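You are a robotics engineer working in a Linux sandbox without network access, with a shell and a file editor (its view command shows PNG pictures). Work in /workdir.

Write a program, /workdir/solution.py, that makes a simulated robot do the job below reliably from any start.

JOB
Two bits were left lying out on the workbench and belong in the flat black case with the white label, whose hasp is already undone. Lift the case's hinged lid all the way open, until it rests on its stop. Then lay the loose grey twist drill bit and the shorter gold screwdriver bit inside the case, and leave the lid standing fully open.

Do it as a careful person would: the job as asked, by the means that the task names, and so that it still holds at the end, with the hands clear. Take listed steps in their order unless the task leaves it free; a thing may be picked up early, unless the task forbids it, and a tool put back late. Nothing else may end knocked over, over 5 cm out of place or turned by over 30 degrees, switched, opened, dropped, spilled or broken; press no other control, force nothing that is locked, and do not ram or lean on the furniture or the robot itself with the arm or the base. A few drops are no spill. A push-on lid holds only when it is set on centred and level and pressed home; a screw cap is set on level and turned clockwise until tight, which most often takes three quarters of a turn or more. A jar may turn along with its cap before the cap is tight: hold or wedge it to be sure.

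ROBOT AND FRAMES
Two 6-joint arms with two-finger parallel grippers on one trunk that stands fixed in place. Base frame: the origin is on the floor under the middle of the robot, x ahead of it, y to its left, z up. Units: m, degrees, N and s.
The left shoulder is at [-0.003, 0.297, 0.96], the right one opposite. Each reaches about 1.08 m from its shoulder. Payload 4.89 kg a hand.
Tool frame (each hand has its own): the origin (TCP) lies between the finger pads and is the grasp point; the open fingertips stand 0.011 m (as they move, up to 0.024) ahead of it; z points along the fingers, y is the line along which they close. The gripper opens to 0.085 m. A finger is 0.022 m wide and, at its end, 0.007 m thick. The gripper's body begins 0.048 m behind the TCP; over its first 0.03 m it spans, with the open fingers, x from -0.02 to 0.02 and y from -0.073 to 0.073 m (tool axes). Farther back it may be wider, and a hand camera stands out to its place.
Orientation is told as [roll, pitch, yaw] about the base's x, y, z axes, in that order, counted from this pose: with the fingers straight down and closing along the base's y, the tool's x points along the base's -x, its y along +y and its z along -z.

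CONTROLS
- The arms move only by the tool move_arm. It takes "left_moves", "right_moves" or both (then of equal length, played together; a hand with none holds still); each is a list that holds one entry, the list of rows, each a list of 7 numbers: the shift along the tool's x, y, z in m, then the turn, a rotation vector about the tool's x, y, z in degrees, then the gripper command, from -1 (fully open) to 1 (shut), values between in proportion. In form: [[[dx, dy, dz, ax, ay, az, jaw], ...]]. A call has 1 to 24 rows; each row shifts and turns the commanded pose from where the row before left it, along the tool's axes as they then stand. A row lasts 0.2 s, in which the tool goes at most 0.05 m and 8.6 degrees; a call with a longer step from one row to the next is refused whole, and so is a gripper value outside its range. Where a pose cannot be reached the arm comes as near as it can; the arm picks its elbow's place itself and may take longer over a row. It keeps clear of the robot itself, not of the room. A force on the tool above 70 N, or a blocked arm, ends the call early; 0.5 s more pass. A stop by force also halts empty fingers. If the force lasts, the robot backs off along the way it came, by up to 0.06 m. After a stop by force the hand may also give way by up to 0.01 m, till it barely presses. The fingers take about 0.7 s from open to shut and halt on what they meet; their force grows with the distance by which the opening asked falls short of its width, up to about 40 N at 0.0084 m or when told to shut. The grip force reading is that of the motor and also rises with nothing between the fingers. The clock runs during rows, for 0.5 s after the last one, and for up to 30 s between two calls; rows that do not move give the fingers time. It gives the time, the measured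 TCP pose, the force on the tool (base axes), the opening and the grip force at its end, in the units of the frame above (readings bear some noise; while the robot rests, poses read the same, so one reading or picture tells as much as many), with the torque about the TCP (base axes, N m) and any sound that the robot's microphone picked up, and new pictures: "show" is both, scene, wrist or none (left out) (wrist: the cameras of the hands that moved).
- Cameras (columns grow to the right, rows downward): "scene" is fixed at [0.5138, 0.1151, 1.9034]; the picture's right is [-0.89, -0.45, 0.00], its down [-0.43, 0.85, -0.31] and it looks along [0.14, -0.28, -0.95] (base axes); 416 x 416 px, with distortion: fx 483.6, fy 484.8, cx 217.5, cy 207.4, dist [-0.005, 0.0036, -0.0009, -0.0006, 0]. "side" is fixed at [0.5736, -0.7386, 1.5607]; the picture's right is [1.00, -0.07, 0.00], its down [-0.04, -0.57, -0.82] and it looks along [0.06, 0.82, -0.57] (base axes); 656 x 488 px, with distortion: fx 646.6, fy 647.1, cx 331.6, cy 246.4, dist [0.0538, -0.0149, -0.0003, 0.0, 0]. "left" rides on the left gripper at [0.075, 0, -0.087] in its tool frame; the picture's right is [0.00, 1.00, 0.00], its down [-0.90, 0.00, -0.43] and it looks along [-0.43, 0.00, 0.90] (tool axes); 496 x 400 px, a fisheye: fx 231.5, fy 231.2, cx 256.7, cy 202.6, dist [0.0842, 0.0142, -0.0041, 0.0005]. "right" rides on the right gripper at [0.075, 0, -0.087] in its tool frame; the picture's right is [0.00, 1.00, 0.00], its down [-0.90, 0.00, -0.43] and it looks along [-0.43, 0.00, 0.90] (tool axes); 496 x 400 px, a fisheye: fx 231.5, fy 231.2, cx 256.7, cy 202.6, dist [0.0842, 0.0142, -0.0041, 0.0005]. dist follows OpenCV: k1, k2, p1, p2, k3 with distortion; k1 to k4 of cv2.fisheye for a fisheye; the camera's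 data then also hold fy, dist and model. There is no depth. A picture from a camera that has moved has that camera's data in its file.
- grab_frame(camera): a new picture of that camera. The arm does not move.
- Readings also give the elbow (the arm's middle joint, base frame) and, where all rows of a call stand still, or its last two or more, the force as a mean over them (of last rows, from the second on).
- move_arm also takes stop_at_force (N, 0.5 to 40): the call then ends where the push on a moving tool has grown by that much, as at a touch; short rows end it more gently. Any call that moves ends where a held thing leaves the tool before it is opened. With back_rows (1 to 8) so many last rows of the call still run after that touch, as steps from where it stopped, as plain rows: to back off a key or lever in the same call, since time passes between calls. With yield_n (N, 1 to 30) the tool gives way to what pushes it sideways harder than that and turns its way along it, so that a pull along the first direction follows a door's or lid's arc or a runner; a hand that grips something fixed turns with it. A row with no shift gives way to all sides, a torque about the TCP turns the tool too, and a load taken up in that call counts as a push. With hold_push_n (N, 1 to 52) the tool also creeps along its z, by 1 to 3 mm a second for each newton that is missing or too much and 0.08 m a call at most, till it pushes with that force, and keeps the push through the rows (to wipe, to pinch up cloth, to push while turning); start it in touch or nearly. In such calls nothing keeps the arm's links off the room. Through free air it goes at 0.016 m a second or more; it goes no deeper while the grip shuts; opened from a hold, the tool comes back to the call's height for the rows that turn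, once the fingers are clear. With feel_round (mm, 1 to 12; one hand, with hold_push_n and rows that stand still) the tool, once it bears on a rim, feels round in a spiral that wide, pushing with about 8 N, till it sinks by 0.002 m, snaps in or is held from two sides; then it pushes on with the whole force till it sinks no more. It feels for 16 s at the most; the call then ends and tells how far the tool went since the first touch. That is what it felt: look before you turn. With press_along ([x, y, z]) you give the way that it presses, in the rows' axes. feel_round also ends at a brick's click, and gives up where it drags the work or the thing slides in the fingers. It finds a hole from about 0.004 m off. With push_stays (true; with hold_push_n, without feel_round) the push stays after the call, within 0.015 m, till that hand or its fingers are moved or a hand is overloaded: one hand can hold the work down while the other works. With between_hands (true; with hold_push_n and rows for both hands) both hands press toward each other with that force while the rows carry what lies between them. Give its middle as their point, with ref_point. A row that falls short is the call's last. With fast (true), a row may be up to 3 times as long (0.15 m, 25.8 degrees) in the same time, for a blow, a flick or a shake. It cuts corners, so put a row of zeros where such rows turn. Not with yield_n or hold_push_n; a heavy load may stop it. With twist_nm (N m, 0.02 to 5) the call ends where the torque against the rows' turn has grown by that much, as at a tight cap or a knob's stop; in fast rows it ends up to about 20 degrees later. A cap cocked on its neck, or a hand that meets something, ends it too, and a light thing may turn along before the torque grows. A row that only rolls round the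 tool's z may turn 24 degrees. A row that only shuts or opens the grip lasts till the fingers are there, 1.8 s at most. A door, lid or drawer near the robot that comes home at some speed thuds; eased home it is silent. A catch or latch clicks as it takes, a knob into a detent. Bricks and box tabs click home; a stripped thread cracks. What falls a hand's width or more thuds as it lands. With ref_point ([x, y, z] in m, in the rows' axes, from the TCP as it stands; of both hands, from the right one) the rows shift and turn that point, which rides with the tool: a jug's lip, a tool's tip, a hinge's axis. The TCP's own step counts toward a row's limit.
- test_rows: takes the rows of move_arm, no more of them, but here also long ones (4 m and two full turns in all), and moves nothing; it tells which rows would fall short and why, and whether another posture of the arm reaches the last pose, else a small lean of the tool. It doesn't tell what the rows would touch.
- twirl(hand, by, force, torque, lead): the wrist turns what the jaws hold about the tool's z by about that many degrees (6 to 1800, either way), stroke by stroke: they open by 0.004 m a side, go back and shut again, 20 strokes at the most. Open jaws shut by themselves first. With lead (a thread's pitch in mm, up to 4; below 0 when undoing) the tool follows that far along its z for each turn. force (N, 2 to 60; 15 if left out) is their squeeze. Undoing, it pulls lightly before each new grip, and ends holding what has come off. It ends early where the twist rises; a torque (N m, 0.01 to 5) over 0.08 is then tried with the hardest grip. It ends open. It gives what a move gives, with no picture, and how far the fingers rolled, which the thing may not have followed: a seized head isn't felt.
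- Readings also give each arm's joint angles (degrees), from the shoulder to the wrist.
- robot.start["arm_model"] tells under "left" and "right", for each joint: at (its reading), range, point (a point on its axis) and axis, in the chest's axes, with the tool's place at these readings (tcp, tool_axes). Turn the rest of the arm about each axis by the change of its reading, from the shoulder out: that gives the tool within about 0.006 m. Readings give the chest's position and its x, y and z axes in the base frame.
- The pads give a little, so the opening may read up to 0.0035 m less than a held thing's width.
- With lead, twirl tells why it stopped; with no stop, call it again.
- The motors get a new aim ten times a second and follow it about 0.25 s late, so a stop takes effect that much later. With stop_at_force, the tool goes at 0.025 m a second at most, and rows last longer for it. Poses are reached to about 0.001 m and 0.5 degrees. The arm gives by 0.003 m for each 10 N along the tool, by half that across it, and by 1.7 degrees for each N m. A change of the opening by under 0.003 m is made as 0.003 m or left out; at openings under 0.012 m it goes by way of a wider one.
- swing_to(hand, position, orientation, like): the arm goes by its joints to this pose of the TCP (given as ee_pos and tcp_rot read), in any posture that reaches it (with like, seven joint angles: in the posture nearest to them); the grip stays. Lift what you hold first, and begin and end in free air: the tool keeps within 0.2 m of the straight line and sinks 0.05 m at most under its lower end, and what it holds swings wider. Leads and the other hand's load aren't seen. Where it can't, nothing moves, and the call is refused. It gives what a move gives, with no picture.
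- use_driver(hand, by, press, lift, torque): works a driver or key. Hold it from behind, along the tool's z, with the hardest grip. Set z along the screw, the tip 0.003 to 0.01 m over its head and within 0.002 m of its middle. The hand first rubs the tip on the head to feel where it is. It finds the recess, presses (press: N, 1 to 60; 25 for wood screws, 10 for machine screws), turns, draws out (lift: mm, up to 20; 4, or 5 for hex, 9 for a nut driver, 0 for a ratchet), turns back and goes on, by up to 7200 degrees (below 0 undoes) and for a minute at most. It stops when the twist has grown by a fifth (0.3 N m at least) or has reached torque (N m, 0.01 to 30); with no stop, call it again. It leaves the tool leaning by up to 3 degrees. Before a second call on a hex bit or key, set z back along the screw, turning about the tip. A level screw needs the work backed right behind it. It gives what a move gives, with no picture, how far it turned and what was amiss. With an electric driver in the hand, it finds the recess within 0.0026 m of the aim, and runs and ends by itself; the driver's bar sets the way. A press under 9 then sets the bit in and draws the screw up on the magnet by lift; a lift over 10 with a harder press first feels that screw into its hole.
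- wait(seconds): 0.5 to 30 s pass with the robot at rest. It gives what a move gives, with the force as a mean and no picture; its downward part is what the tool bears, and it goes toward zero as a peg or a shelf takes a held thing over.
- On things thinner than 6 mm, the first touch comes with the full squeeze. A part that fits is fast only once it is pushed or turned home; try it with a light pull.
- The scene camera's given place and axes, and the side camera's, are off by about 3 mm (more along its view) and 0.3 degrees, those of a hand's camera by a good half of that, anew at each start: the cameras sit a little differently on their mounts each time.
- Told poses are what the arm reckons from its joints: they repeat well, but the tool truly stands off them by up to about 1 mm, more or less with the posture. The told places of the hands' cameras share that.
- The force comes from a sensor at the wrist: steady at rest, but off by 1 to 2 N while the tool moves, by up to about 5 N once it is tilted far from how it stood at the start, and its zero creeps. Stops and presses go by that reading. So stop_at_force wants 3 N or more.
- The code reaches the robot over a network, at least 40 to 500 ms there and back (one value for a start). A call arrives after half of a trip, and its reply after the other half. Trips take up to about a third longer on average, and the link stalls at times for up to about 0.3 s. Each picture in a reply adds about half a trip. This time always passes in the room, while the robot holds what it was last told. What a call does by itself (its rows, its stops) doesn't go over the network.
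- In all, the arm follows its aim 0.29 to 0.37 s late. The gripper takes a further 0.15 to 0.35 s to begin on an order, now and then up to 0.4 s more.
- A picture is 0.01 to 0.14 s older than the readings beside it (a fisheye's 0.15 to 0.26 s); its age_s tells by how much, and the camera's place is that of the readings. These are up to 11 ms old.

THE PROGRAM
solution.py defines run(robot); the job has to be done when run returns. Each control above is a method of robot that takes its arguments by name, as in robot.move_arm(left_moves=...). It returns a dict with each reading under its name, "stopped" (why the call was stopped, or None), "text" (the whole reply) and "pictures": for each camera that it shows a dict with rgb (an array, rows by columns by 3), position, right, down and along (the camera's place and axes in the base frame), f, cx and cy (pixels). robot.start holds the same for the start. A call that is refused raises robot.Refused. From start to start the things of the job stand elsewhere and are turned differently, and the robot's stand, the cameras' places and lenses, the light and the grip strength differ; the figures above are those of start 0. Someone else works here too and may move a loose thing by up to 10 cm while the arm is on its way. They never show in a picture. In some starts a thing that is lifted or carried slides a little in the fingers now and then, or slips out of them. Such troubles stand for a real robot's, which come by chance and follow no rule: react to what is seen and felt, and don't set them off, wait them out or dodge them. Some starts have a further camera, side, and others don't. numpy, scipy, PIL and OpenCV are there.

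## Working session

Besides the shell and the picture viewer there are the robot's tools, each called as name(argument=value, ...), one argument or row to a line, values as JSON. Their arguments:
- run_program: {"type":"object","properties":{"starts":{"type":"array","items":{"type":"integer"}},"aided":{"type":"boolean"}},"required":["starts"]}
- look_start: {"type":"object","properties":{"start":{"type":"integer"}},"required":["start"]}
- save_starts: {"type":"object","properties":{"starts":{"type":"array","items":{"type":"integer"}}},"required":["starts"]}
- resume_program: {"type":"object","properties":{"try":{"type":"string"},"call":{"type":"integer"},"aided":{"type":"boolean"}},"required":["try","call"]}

Start 0 reads:
t: 0.0
left_ee_pos: [0.3722, 0.1091, 1.3092]
left_tcp_rot: [0.0, 0.0, 0.0]
left_ft_force: [0.0, 0.0, 0.0]
left_ft_torque: [0.0, 0.0, 0.0]
left_opening: 0.0852
left_finger_force: 0.1
left_joint angles: [27.2, -4.7, 0.0, 69.4, 64.7, 90.0, 27.1]
left_elbow: [0.0259, 0.43, 1.384]
right_ee_pos: [0.4223, -0.216, 1.2811]
right_tcp_rot: [0.0, 0.0, 0.0]
right_ft_force: [0.0, 0.0, 0.0]
right_ft_torque: [0.0, 0.0, 0.0]
right_opening: 0.0852
right_finger_force: 0.0
right_joint angles: [10.6, -9.6, 0.0, 78.1, 68.4, 90.0, 10.6]
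right_elbow: [-0.011, -0.426, 1.3789]
chest position: [0.0002, -0.0001, 0.96]
chest axes: [[1.0, 0.0, 0.0], [0.0, 1.0, 0.0], [0.0, 0.0, 1.0]]
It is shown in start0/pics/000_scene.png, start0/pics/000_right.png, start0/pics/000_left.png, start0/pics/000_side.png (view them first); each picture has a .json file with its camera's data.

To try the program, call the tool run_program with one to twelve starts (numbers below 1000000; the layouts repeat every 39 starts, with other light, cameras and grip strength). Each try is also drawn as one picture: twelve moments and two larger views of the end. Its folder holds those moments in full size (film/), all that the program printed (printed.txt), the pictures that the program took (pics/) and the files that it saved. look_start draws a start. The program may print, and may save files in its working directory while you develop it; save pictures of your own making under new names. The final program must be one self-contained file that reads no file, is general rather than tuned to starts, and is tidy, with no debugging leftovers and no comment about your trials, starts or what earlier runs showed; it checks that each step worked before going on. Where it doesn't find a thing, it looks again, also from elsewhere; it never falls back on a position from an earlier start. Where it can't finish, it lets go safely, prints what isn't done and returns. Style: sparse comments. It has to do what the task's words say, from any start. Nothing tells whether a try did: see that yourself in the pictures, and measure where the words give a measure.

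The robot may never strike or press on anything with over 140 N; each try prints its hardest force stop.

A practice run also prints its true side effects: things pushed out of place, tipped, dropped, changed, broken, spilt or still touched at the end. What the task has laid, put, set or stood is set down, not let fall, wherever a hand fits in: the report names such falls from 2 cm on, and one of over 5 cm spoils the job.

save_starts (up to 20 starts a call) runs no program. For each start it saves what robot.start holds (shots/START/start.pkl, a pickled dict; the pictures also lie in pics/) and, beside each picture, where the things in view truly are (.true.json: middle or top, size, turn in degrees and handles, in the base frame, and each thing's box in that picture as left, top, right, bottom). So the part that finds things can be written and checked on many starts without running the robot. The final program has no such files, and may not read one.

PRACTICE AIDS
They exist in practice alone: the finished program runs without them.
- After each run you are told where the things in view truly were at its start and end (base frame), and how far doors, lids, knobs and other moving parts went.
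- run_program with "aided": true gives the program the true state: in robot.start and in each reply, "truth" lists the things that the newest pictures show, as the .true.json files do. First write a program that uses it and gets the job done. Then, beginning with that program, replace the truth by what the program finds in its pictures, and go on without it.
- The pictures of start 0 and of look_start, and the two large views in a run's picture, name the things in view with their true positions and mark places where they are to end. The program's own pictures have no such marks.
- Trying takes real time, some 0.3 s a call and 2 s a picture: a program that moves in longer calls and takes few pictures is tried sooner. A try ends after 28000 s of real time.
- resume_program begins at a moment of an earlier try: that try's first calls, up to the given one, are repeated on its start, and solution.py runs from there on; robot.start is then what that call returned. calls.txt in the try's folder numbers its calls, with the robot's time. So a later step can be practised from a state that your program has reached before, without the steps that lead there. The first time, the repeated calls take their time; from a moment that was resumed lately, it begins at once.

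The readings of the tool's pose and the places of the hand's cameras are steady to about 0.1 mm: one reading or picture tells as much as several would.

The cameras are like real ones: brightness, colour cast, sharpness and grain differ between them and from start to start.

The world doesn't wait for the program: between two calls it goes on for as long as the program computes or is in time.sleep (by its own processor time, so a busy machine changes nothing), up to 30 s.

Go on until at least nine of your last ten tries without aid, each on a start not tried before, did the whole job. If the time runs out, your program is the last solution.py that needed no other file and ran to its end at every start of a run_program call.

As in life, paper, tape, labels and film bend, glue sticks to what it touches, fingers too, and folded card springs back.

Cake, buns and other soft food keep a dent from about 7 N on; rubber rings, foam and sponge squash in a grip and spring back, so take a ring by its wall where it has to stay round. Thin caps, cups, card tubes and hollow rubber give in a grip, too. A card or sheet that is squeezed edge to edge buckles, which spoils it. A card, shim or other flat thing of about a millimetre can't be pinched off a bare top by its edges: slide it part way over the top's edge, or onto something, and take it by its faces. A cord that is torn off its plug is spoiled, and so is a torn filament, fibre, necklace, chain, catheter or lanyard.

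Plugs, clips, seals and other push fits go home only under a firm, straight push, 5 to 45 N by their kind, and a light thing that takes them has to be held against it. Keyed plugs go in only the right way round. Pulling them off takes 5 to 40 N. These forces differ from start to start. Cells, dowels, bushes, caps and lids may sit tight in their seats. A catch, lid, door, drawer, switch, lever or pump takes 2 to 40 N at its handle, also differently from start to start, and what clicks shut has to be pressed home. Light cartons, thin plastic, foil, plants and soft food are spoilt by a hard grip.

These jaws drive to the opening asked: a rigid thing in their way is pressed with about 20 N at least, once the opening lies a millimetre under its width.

```bash
cd /workdir; ls -laR . | head -50; cat start0/pics/*.json; nproc; python3 -c "import cv2, numpy, scipy; print(cv2.__version__, numpy.__version__, scipy.__version__)"; pip list 2>/dev/null | head -50
```

```text
.:
total 16
drwxr-xr-x  4 agent agent 4096 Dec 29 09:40 .
drwxr-xr-x 22 root  root  4096 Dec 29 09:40 ..
drwxr-xr-x  2 agent agent 4096 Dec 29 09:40 pics
drwxr-xr-x  3 agent agent 4096 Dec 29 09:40 start0

./pics:
total 8
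drwxr-xr-x 2 agent agent 4096 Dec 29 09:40 .
drwxr-xr-x 4 agent agent 4096 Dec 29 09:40 ..

./start0:
total 12
drwxr-xr-x 3 agent agent 4096 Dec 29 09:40 .
drwxr-xr-x 4 agent agent 4096 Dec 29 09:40 ..
drwxr-xr-x 2 agent agent 4096 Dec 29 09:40 pics

./start0/pics:
total 1328
drwxr-xr-x 2 agent agent   4096 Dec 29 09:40 .
drwxr-xr-x 3 agent agent   4096 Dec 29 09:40 ..
-rw-r--r-- 1 agent agent    273 Jan  1  1970 000_left.json
-rw-r--r-- 1 agent agent 311446 Jan  1  1970 000_left.png
-rw-r--r-- 1 agent agent    273 Jan  1  1970 000_right.json
-rw-r--r-- 1 agent agent 298329 Jan  1  1970 000_right.png
-rw-r--r-- 1 agent agent    278 Jan  1  1970 000_scene.json
-rw-r--r-- 1 agent agent 279487 Jan  1  1970 000_scene.png
-rw-r--r-- 1 agent agent    275 Jan  1  1970 000_side.json
-rw-r--r-- 1 agent agent 435013 Jan  1  1970 000_side.png
{"position": [0.2976, 0.1077, 1.3964], "right": [-0.0004, 1.0, -0.0017], "down": [0.9029, 0.0011, 0.4299], "along": [0.4299, -0.0014, -0.9029], "f": 231.5, "cx": 256.7, "cy": 202.6, "fy": 231.2, "dist": [0.0842, 0.0142, -0.0041, 0.0005], "model": "fisheye", "age_s": 0.198}{"position": [0.3476, -0.2161, 1.369], "right": [-0.0011, 1.0, -0.0013], "down": [0.9029, 0.0015, 0.4299], "along": [0.4299, -0.0008, -0.9029], "f": 231.5, "cx": 256.7, "cy": 202.6, "fy": 231.2, "dist": [0.0842, 0.0142, -0.0041, 0.0005], "model": "fisheye", "age_s": 0.172}{"position": [0.5138, 0.1151, 1.9034], "right": [-0.8934, -0.4493, 0.0], "down": [-0.4272, 0.8495, -0.3096], "along": [0.1391, -0.2766, -0.9509], "f": 483.6, "cx": 217.5, "cy": 207.4, "fy": 484.8, "dist": [-0.005, 0.0036, -0.0009, -0.0006, 0], "model": "radial", "age_s": 0.102}{"position": [0.5736, -0.7386, 1.5607], "right": [0.9975, -0.0713, 0.0], "down": [-0.0408, -0.5711, -0.8199], "along": [0.0584, 0.8178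, -0.5726], "f": 646.6, "cx": 331.6, "cy": 246.4, "fy": 647.1, "dist": [0.0538, -0.0149, -0.0003, 0.0, 0], "model": "radial", "age_s": 0.104}2
4.12.0 2.3.5 1.16.1
```

View /workdir/start0/pics/000_scene.png

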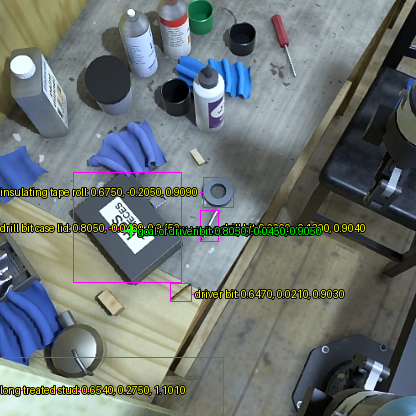

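View /workdir/start0/pics/000_side.png

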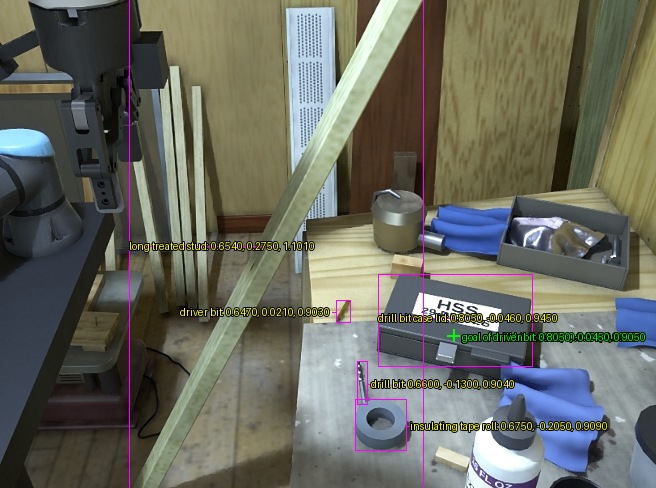

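View /workdir/start0/pics/000_right.png

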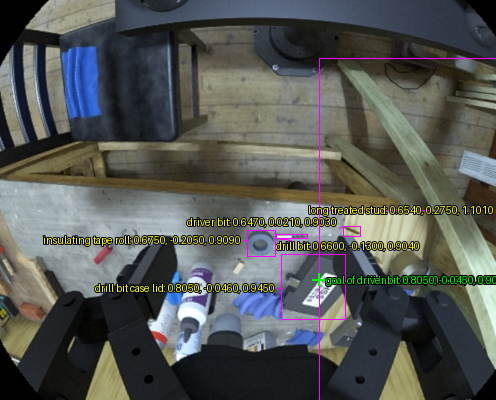

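View /workdir/start0/pics/000_left.png

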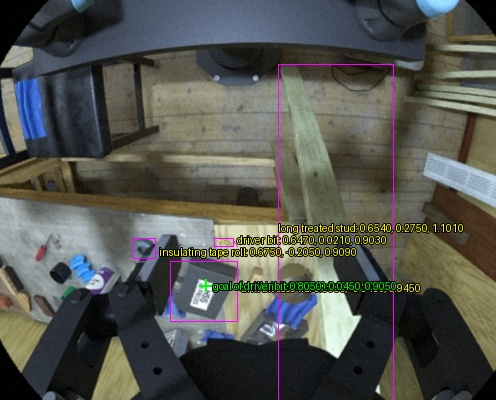

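save_starts(
  starts=[0,1,2,3,4,5,6,7,8,9,10,11,12,13,14,15,16,17,18,19],
)

```text
shots/0: start.pkl, pics/000_scene.true.json, pics/000_right.true.json, pics/000_left.true.json, pics/000_side.true.json
shots/1: start.pkl, pics/000_scene.true.json, pics/000_right.true.json, pics/000_left.true.json, pics/000_side.true.json
shots/2: start.pkl, pics/000_scene.true.json, pics/000_right.true.json, pics/000_left.true.json, pics/000_side.true.json
shots/3: start.pkl, pics/000_scene.true.json, pics/000_right.true.json, pics/000_left.true.json, pics/000_side.true.json
shots/4: start.pkl, pics/000_scene.true.json, pics/000_right.true.json, pics/000_left.true.json, pics/000_side.true.json
shots/5: start.pkl, pics/000_scene.true.json, pics/000_right.true.json, pics/000_left.true.json, pics/000_side.true.json
shots/6: start.pkl, pics/000_scene.true.json, pics/000_right.true.json, pics/000_left.true.json, pics/000_side.true.json
shots/7: start.pkl, pics/000_scene.true.json, pics/000_right.true.json, pics/000_left.true.json, pics/000_side.true.json
shots/8: start.pkl, pics/000_scene.true.json, pics/000_right.true.json, pics/000_left.true.json, pics/000_side.true.json
shots/9: start.pkl, pics/000_scene.true.json, pics/000_right.true.json, pics/000_left.true.json, pics/000_side.true.json
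shots/10: start.pkl, pics/000_scene.true.json, pics/000_right.true.json, pics/000_left.true.json, pics/000_side.true.json
shots/11: start.pkl, pics/000_scene.true.json, pics/000_right.true.json, pics/000_left.true.json, pics/000_side.true.json
shots/12: start.pkl, pics/000_scene.true.json, pics/000_right.true.json, pics/000_left.true.json, pics/000_side.true.json
shots/13: start.pkl, pics/000_scene.true.json, pics/000_right.true.json, pics/000_left.true.json, pics/000_side.true.json
shots/14: start.pkl, pics/000_scene.true.json, pics/000_right.true.json, pics/000_left.true.json, pics/000_side.true.json
shots/15: start.pkl, pics/000_scene.true.json, pics/000_right.true.json, pics/000_left.true.json, pics/000_side.true.json
shots/16: start.pkl, pics/000_scene.true.json, pics/000_right.true.json, pics/000_left.true.json, pics/000_side.true.json
shots/17: start.pkl, pics/000_scene.true.json, pics/000_right.true.json, pics/000_left.true.json, pics/000_side.true.json
shots/18: start.pkl, pics/000_scene.true.json, pics/000_right.true.json, pics/000_left.true.json, pics/000_side.true.json
shots/19: start.pkl, pics/000_scene.true.json, pics/000_right.true.json, pics/000_left.true.json, pics/000_side.true.json
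```

```bash
cd /workdir; ls shots/0 shots/0/pics shots/1/pics; cat shots/0/pics/000_scene.true.json; echo; python3 -c "
import pickle
d=pickle.load(open('shots/0/start.pkl','rb'))
for k,v in d.items():
    if k=='pictures':
        for c,p in v.items(): print(c,{a:(b if a!='rgb' else b.shape) for a,b in p.items()})
    else: print(k,':',v)
"
```

```text
shots/0:
pics
start.pkl

shots/0/pics:
000_left.json
000_left.png
000_left.true.json
000_right.json
000_right.png
000_right.true.json
000_scene.json
000_scene.png
000_scene.true.json
000_side.json
000_side.png
000_side.true.json

shots/1/pics:
000_left.json
000_left.png
000_left.true.json
000_right.json
000_right.png
000_right.true.json
000_scene.json
000_scene.png
000_scene.true.json
000_side.json
000_side.png
000_side.true.json
{"time_s": 0.0, "things": [{"name": "drill bit case lid", "centre": [0.805, -0.046, 0.945], "handles": [[0.829, -0.135, 0.945]], "moves": "turns", "axis": [-0.93, 0.37, 0.0], "pivot": [0.829, 0.015, 0.938], "now": 0.2, "shut_open": [0.0, 110.0], "box": [73, 172, 181, 282]}, {"name": "drill bit", "centre": [0.66, -0.13, 0.904], "size": [0.075, 0.008, 0.008], "yaw": 90.0, "tilt": 0, "foot_top_z": [0.9, 0.908], "box": [200, 210, 218, 241]}, {"name": "drill bit case", "top": [0.805, -0.045, 0.905], "size": [0.186, 0.116], "yaw": -22.0}, {"name": "driver bit", "centre": [0.647, 0.021, 0.903], "size": [0.052, 0.006, 0.006], "yaw": -115.0, "tilt": 1, "foot_top_z": [0.899, 0.906], "box": [170, 283, 191, 301]}, {"name": "long treated stud", "centre": [0.654, 0.275, 1.101], "size": [2.428, 0.089, 0.038], "yaw": -1.0, "tilt": 64, "foot_top_z": [0.0, 2.202], "box": [-1, 357, 223, 426]}, {"name": "insulating tape roll", "centre": [0.675, -0.205, 0.909], "size": [0.064, 0.064, 0.019], "yaw": 0.0, "tilt": 0,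 "foot_top_z": [0.9, 0.919], "box": [203, 177, 233, 207]}]}
stopped : None
text : t: 0.0
left_ee_pos: [0.3722, 0.1091, 1.3092]
left_tcp_rot: [0.0, 0.0, 0.0]
left_ft_force: [0.0, 0.0, 0.0]
left_ft_torque: [0.0, 0.0, 0.0]
left_opening: 0.0852
left_finger_force: 0.1
left_joint angles: [27.2, -4.7, 0.0, 69.4, 64.7, 90.0, 27.1]
left_elbow: [0.0259, 0.43, 1.384]
right_ee_pos: [0.4223, -0.216, 1.2811]
right_tcp_rot: [0.0, 0.0, 0.0]
right_ft_force: [0.0, 0.0, 0.0]
right_ft_torque: [0.0, 0.0, 0.0]
right_opening: 0.0852
right_finger_force: 0.0
right_joint angles: [10.6, -9.6, 0.0, 78.1, 68.4, 90.0, 10.6]
right_elbow: [-0.011, -0.426, 1.3789]
chest position: [0.0002, -0.0001, 0.96]
chest axes: [[1.0, 0.0, 0.0], [0.0, 1.0, 0.0], [0.0, 0.0, 1.0]]
t : 0.0
left_ee_pos : [0.3722, 0.1091, 1.3092]
left_tcp_rot : [0.0, 0.0, 0.0]
left_ft_force : [0.0, 0.0, 0.0]
left_ft_torque : [0.0, 0.0, 0.0]
left_opening : 0.0852
left_finger_force : 0.1
left_joint angles : [27.2, -4.7, 0.0, 69.4, 64.7, 90.0, 27.1]
left_elbow : [0.0259, 0.43, 1.384]
right_ee_pos : [0.4223, -0.216, 1.2811]
right_tcp_rot : [0.0, 0.0, 0.0]
right_ft_force : [0.0, 0.0, 0.0]
right_ft_torque : [0.0, 0.0, 0.0]
right_opening : 0.0852
right_finger_force : 0.0
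right_joint angles : [10.6, -9.6, 0.0, 78.1, 68.4, 90.0, 10.6]
right_elbow : [-0.011, -0.426, 1.3789]
chest position : [0.0002, -0.0001, 0.96]
chest axes : [[1.0, 0.0, 0.0], [0.0, 1.0, 0.0], [0.0, 0.0, 1.0]]
scene {'position': array([0.5138, 0.1151, 1.9034]), 'right': array([-0.8934, -0.4493,  0.    ]), 'down': array([-0.4272,  0.8495, -0.3096]), 'along': array([ 0.1391, -0.2766, -0.9509]), 'f': 483.6, 'cx': 217.5, 'cy': 207.4, 'fy': 484.8, 'dist': array([-0.005 ,  0.0036, -0.0009, -0.0006,  0.    ]), 'model': 'radial', 'age_s': 0.102, 'rgb': (416, 416, 3)}
right {'position': array([ 0.3476, -0.2161,  1.369 ]), 'right': array([-0.0011,  1.    , -0.0013]), 'down': array([0.9029, 0.0015, 0.4299]), 'along': array([ 4.299e-01, -8.000e-04, -9.029e-01]), 'f': 231.5, 'cx': 256.7, 'cy': 202.6, 'fy': 231.2, 'dist': array([ 0.0842,  0.0142, -0.0041,  0.0005]), 'model': 'fisheye', 'age_s': 0.172, 'rgb': (400, 496, 3)}
left {'position': array([0.2976, 0.1077, 1.3964]), 'right': array([-4.0e-04,  1.0e+00, -1.7e-03]), 'down': array([0.9029, 0.0011, 0.4299]), 'along': array([ 0.4299, -0.0014, -0.9029]), 'f': 231.5, 'cx': 256.7, 'cy': 202.6, 'fy': 231.2, 'dist': array([ 0.0842,  0.0142, -0.0041,  0.0005]), 'model': 'fisheye', 'age_s': 0.198, 'rgb': (400, 496, 3)}
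side {'position': array([ 0.5736, -0.7386,  1.5607]), 'right': array([ 0.9975, -0.0713,  0.    ]), 'down': array([-0.0408, -0.5711, -0.8199]), 'along': array([ 0.0584,  0.8178, -0.5726]), 'f': 646.6, 'cx': 331.6, 'cy': 246.4, 'fy': 647.1, 'dist': array([ 0.0538, -0.0149, -0.0003,  0.    ,  0.    ]), 'model': 'radial', 'age_s': 0.104, 'rgb': (488, 656, 3)}
arm_model : {'left': {'at': [27.18, -4.67, 0.0, 69.37, 64.72, 89.98, 27.15], 'range': [[-170.0, 170.0], [-95.0, 112.0], [0.0, 0.0], [2.0, 164.0], [-66.0, 273.0], [-170.0, 170.0], [-175.0, 175.0]], 'point': [[0.06, 0.42, 0.0], [-0.003, 0.2972, 0.0], [-0.003, 0.2972, 0.0], [0.026, 0.4296, 0.4236], [0.3413, 0.2677, 0.5911], [0.2833, 0.1547, 0.5911], [0.3722, 0.109, 0.4911]], 'axis': [[0.0, 0.0, -1.0], [0.4567, 0.8896, 0.0], [0.0, 0.0, 0.0], [0.4567, 0.8896, 0.0], [-0.4567, -0.8896, 0.0], [0.8896, -0.4567, 0.0003], [-0.0001, 0.0005, 1.0]], 'slides': [False, False, False, False, False, False, False], 'tcp': [0.3723, 0.109, 0.3491], 'tool_axes': [[-1.0, 0.0005, -0.0001], [0.0005, 1.0, -0.0005], [0.0001, -0.0005, -1.0]]}, 'right': {'at': [10.57, -9.62, 0.0, 78.05, 68.45, 90.01, 10.58], 'range': [[-170.0, 170.0], [-95.0, 112.0], [0.0, 0.0], [2.0, 164.0], [-66.0, 273.0], [-170.0, 170.0], [-175.0, 175.0]], 'point': [[0.06, -0.42, 0.0], [0.0347, -0.2843, 0.0], [0.0347, -0.2843, 0.0], [-0.0111, -0.4262, 0.419], [0.3473, -0.3593, 0.5631], [0.324, -0.2344, 0.5631], [0.4223, -0.2161, 0.4631]], 'axis': [[0.0, 0.0, 1.0], [-0.1835, 0.983, 0.0], [0.0, 0.0, 0.0], [-0.1835, 0.983, 0.0], [0.1835, -0.983, 0.0], [-0.983, -0.1835, -0.0003], [0.0003, 0.0, -1.0]], 'slides': [False, False, False, False, False, False, False], 'tcp': [0.4223, -0.2161, 0.3211], 'tool_axes': [[-1.0, 0.0001, -0.0003], [0.0001, 1.0, 0.0], [0.0003, 0.0, -1.0]]}}
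```

save_starts(
  starts=[20,21,22,23,24,25,26,27,28,29,30,31,32,33,34,35,36,37,38,39],
)

```text
shots/20: start.pkl, pics/000_scene.true.json, pics/000_right.true.json, pics/000_left.true.json, pics/000_side.true.json
shots/21: start.pkl, pics/000_scene.true.json, pics/000_right.true.json, pics/000_left.true.json, pics/000_side.true.json
shots/22: start.pkl, pics/000_scene.true.json, pics/000_right.true.json, pics/000_left.true.json, pics/000_side.true.json
shots/23: start.pkl, pics/000_scene.true.json, pics/000_right.true.json, pics/000_left.true.json, pics/000_side.true.json
shots/24: start.pkl, pics/000_scene.true.json, pics/000_right.true.json, pics/000_left.true.json, pics/000_side.true.json
shots/25: start.pkl, pics/000_scene.true.json, pics/000_right.true.json, pics/000_left.true.json, pics/000_side.true.json
shots/26: start.pkl, pics/000_scene.true.json, pics/000_right.true.json, pics/000_left.true.json, pics/000_side.true.json
shots/27: start.pkl, pics/000_scene.true.json, pics/000_right.true.json, pics/000_left.true.json, pics/000_side.true.json
shots/28: start.pkl, pics/000_scene.true.json, pics/000_right.true.json, pics/000_left.true.json, pics/000_side.true.json
shots/29: start.pkl, pics/000_scene.true.json, pics/000_right.true.json, pics/000_left.true.json, pics/000_side.true.json
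shots/30: start.pkl, pics/000_scene.true.json, pics/000_right.true.json, pics/000_left.true.json, pics/000_side.true.json
shots/31: start.pkl, pics/000_scene.true.json, pics/000_right.true.json, pics/000_left.true.json, pics/000_side.true.json
shots/32: start.pkl, pics/000_scene.true.json, pics/000_right.true.json, pics/000_left.true.json, pics/000_side.true.json
shots/33: start.pkl, pics/000_scene.true.json, pics/000_right.true.json, pics/000_left.true.json, pics/000_side.true.json
shots/34: start.pkl, pics/000_scene.true.json, pics/000_right.true.json, pics/000_left.true.json, pics/000_side.true.json
shots/35: start.pkl, pics/000_scene.true.json, pics/000_right.true.json, pics/000_left.true.json, pics/000_side.true.json
shots/36: start.pkl, pics/000_scene.true.json, pics/000_right.true.json, pics/000_left.true.json, pics/000_side.true.json
shots/37: start.pkl, pics/000_scene.true.json, pics/000_right.true.json, pics/000_left.true.json, pics/000_side.true.json
shots/38: start.pkl, pics/000_scene.true.json, pics/000_right.true.json, pics/000_left.true.json, pics/000_side.true.json
shots/39: start.pkl, pics/000_scene.true.json, pics/000_right.true.json, pics/000_left.true.json, pics/000_side.true.json
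```

```bash
cd /workdir; cat > util.py <<'E'
import json,pickle,glob,numpy as np
def truth(s):
    T={}
    for f in sorted(glob.glob(f'shots/{s}/pics/*.true.json')):
        for t in json.load(open(f))['things']:
            T.setdefault(t['name'],t)
    return T
def start(s): return pickle.load(open(f'shots/{s}/start.pkl','rb'))
E
python3 -c "
from util import *
names=set()
for s in range(40):
    T=truth(s); d=start(s); names|=set(T)
    c=T['drill bit case'];l=T['drill bit case lid']
    g=lambda n:(T[n]['centre'],T[n]['yaw']) if n in T else None
    print(s,'case',c['top'],c['size'],c['yaw'],'drill',g('drill bit'),T['drill bit']['size'],'drv',g('driver bit'),T['driver bit']['size'],'side' in d['pictures'])
print(names)
for s in range(40):
    T=truth(s); d=start(s)
    l=T['drill bit case lid']
    g=lambda n:(T[n]['centre'],T[n]['yaw'],T[n]['tilt']) if n in T else None
    print(s,l['centre'],l['handles'],l['pivot'],l['axis'],l['now'],l['shut_open'],'stud',g('long treated stud'),'tape',g('insulating tape roll'))
for s in range(40):
    d=start(s); print(s,d['left_ee_pos'],d['right_ee_pos'],d['chest position'],{k:(v['position'].round(2).tolist(),v['rgb'].shape[:2],v['f'],v['model']) for k,v in d['pictures'].items() if k in('scene','side','right')})
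"
```

```text
0 case [0.805, -0.045, 0.905] [0.186, 0.116] -22.0 drill ([0.66, -0.13, 0.904], 90.0) [0.075, 0.008, 0.008] drv ([0.647, 0.021, 0.903], -115.0) [0.052, 0.006, 0.006] True
1 case [0.805, 0.005, 0.905] [0.186, 0.116] -22.0 drill ([0.604, -0.107, 0.904], 72.0) [0.075, 0.008, 0.008] drv ([0.617, 0.107, 0.902], -125.0) [0.052, 0.006, 0.006] True
2 case [0.855, -0.045, 0.905] [0.186, 0.116] -22.0 drill ([0.678, -0.128, 0.904], 132.0) [0.075, 0.008, 0.008] drv ([0.676, 0.064, 0.902], -74.0) [0.052, 0.006, 0.006] True
3 case [0.855, -0.045, 0.905] [0.186, 0.116] -22.0 drill ([0.658, -0.136, 0.904], 118.0) [0.075, 0.008, 0.008] drv ([0.696, 0.019, 0.903], -91.0) [0.052, 0.006, 0.006] True
4 case [0.805, -0.045, 0.905] [0.186, 0.116] -22.0 drill ([0.609, -0.131, 0.904], 98.0) [0.075, 0.008, 0.008] drv ([0.657, 0.066, 0.902], -127.0) [0.052, 0.006, 0.006] True
5 case [0.755, 0.005, 0.905] [0.186, 0.116] -22.0 drill ([0.545, -0.106, 0.904], -59.0) [0.075, 0.008, 0.008] drv ([0.57, 0.118, 0.902], -45.0) [0.052, 0.006, 0.006] True
6 case [0.755, 0.055, 0.905] [0.186, 0.116] -22.0 drill ([0.61, -0.03, 0.904], 90.0) [0.075, 0.008, 0.008] drv ([0.569, 0.184, 0.902], 30.0) [0.052, 0.006, 0.006] True
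7 case [0.805, 0.055, 0.905] [0.186, 0.116] -22.0 drill ([0.66, -0.03, 0.904], 90.0) [0.075, 0.008, 0.008] drv ([0.626, 0.152, 0.902], 17.0) [0.052, 0.006, 0.006] True
8 case [0.855, -0.045, 0.905] [0.186, 0.116] -22.0 drill ([0.652, -0.139, 0.904], -28.0) [0.075, 0.008, 0.008] drv ([0.674, 0.108, 0.902], -11.0) [0.052, 0.006, 0.006] True
9 case [0.755, 0.005, 0.905] [0.186, 0.116] -22.0 drill ([0.61, -0.08, 0.904], 90.0) [0.075, 0.008, 0.008] drv ([0.598, 0.064, 0.903], 120.0) [0.052, 0.006, 0.006] True
10 case [0.855, -0.045, 0.905] [0.186, 0.116] -22.0 drill ([0.71, -0.13, 0.904], 90.0) [0.075, 0.008, 0.008] drv ([0.665, 0.111, 0.902], 118.0) [0.052, 0.006, 0.006] True
11 case [0.805, 0.005, 0.905] [0.186, 0.116] -22.0 drill ([0.613, -0.068, 0.904], -28.0) [0.075, 0.008, 0.008] drv ([0.645, 0.131, 0.902], -77.0) [0.052, 0.006, 0.006] True
12 case [0.805, 0.005, 0.905] [0.186, 0.116] -22.0 drill ([0.625, -0.084, 0.904], 178.0) [0.075, 0.008, 0.008] drv ([0.614, 0.154, 0.902], 54.0) [0.052, 0.006, 0.006] True
13 case [0.755, 0.005, 0.905] [0.186, 0.116] -22.0 drill ([0.61, -0.08, 0.904], 90.0) [0.075, 0.008, 0.008] drv ([0.572, 0.119, 0.902], 83.0) [0.052, 0.006, 0.006] True
14 case [0.755, 0.005, 0.905] [0.186, 0.116] -22.0 drill ([0.572, -0.085, 0.904], -165.0) [0.075, 0.008, 0.008] drv ([0.586, 0.095, 0.902], -166.0) [0.052, 0.006, 0.006] True
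15 case [0.805, 0.005, 0.905] [0.186, 0.116] -22.0 drill ([0.606, -0.058, 0.904], 114.0) [0.075, 0.008, 0.008] drv ([0.66, 0.061, 0.903], 90.0) [0.052, 0.006, 0.006] True
16 case [0.805, -0.045, 0.905] [0.186, 0.116] -22.0 drill ([0.66, -0.13, 0.904], 90.0) [0.075, 0.008, 0.008] drv ([0.658, 0.086, 0.902], -93.0) [0.052, 0.006, 0.006] True
17 case [0.755, 0.005, 0.905] [0.186, 0.116] -22.0 drill ([0.542, -0.09, 0.904], 98.0) [0.075, 0.008, 0.008] drv ([0.586, 0.098, 0.902], 160.0) [0.052, 0.006, 0.006] True
18 case [0.805, 0.005, 0.905] [0.186, 0.116] -22.0 drill ([0.66, -0.08, 0.904], 90.0) [0.075, 0.008, 0.008] drv ([0.62, 0.117, 0.902], -91.0) [0.052, 0.006, 0.006] True
19 case [0.805, 0.005, 0.905] [0.186, 0.116] -22.0 drill ([0.601, -0.083, 0.904], -174.0) [0.075, 0.008, 0.008] drv ([0.658, 0.074, 0.903], 75.0) [0.052, 0.006, 0.006] True
20 case [0.805, 0.055, 0.905] [0.186, 0.116] -22.0 drill ([0.631, -0.023, 0.904], 134.0) [0.075, 0.008, 0.008] drv ([0.634, 0.182, 0.902], -31.0) [0.052, 0.006, 0.006] True
21 case [0.855, -0.045, 0.905] [0.186, 0.116] -22.0 drill ([0.648, -0.161, 0.904], -73.0) [0.075, 0.008, 0.008] drv ([0.685, 0.038, 0.902], -111.0) [0.052, 0.006, 0.006] True
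22 case [0.755, 0.005, 0.905] [0.186, 0.116] -22.0 drill ([0.61, -0.08, 0.904], 90.0) [0.075, 0.008, 0.008] drv ([0.568, 0.111, 0.902], 51.0) [0.052, 0.006, 0.006] True
23 case [0.805, 0.055, 0.905] [0.186, 0.116] -22.0 drill ([0.6, -0.031, 0.904], 55.0) [0.075, 0.008, 0.008] drv ([0.655, 0.174, 0.902], -102.0) [0.052, 0.006, 0.006] True
24 case [0.755, 0.005, 0.905] [0.186, 0.116] -22.0 drill ([0.564, -0.071, 0.904], -39.0) [0.075, 0.008, 0.008] drv ([0.593, 0.174, 0.902], 36.0) [0.052, 0.006, 0.006] True
25 case [0.805, 0.055, 0.905] [0.186, 0.116] -22.0 drill ([0.604, -0.034, 0.904], 144.0) [0.075, 0.008, 0.008] drv ([0.647, 0.148, 0.902], 27.0) [0.052, 0.006, 0.006] True
26 case [0.805, -0.045, 0.905] [0.186, 0.116] -22.0 drill ([0.61, -0.126, 0.904], -46.0) [0.075, 0.008, 0.008] drv ([0.651, 0.039, 0.902], -97.0) [0.052, 0.006, 0.006] True
27 case [0.755, 0.005, 0.905] [0.186, 0.116] -22.0 drill ([0.571, -0.074, 0.904], 152.0) [0.075, 0.008, 0.008] drv ([0.574, 0.169, 0.902], -89.0) [0.052, 0.006, 0.006] True
28 case [0.805, 0.005, 0.905] [0.186, 0.116] -22.0 drill ([0.66, -0.08, 0.904], 90.0) [0.075, 0.008, 0.008] drv ([0.623, 0.115, 0.902], 20.0) [0.052, 0.006, 0.006] True
29 case [0.755, 0.005, 0.905] [0.186, 0.116] -22.0 drill ([0.61, -0.08, 0.904], 90.0) [0.075, 0.008, 0.008] drv ([0.578, 0.137, 0.902], -41.0) [0.052, 0.006, 0.006] True
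30 case [0.805, 0.055, 0.905] [0.186, 0.116] -22.0 drill ([0.605, -0.033, 0.904], 148.0) [0.075, 0.008, 0.008] drv ([0.656, 0.123, 0.903], 87.0) [0.052, 0.006, 0.006] True
31 case [0.805, -0.045, 0.905] [0.186, 0.116] -22.0 drill ([0.615, -0.117, 0.904], 152.0) [0.075, 0.008, 0.008] drv ([0.642, 0.112, 0.902], 72.0) [0.052, 0.006, 0.006] True
32 case [0.855, -0.045, 0.905] [0.186, 0.116] -22.0 drill ([0.645, -0.165, 0.904], -91.0) [0.075, 0.008, 0.008] drv ([0.685, 0.034, 0.902], 120.0) [0.052, 0.006, 0.006] True
33 case [0.805, 0.005, 0.905] [0.186, 0.116] -22.0 drill ([0.598, -0.083, 0.904], 67.0) [0.075, 0.008, 0.008] drv ([0.618, 0.14, 0.902], 159.0) [0.052, 0.006, 0.006] True
34 case [0.805, 0.005, 0.905] [0.186, 0.116] -22.0 drill ([0.611, -0.062, 0.904], -75.0) [0.075, 0.008, 0.008] drv ([0.649, 0.15, 0.902], -144.0) [0.052, 0.006, 0.006] TrueTraceback (most recent call last):
  File "<string>", line 6, in <module>
    c=T['drill bit case'];l=T['drill bit case lid']
      ~^^^^^^^^^^^^^^^^^^
KeyError: 'drill bit case'
```

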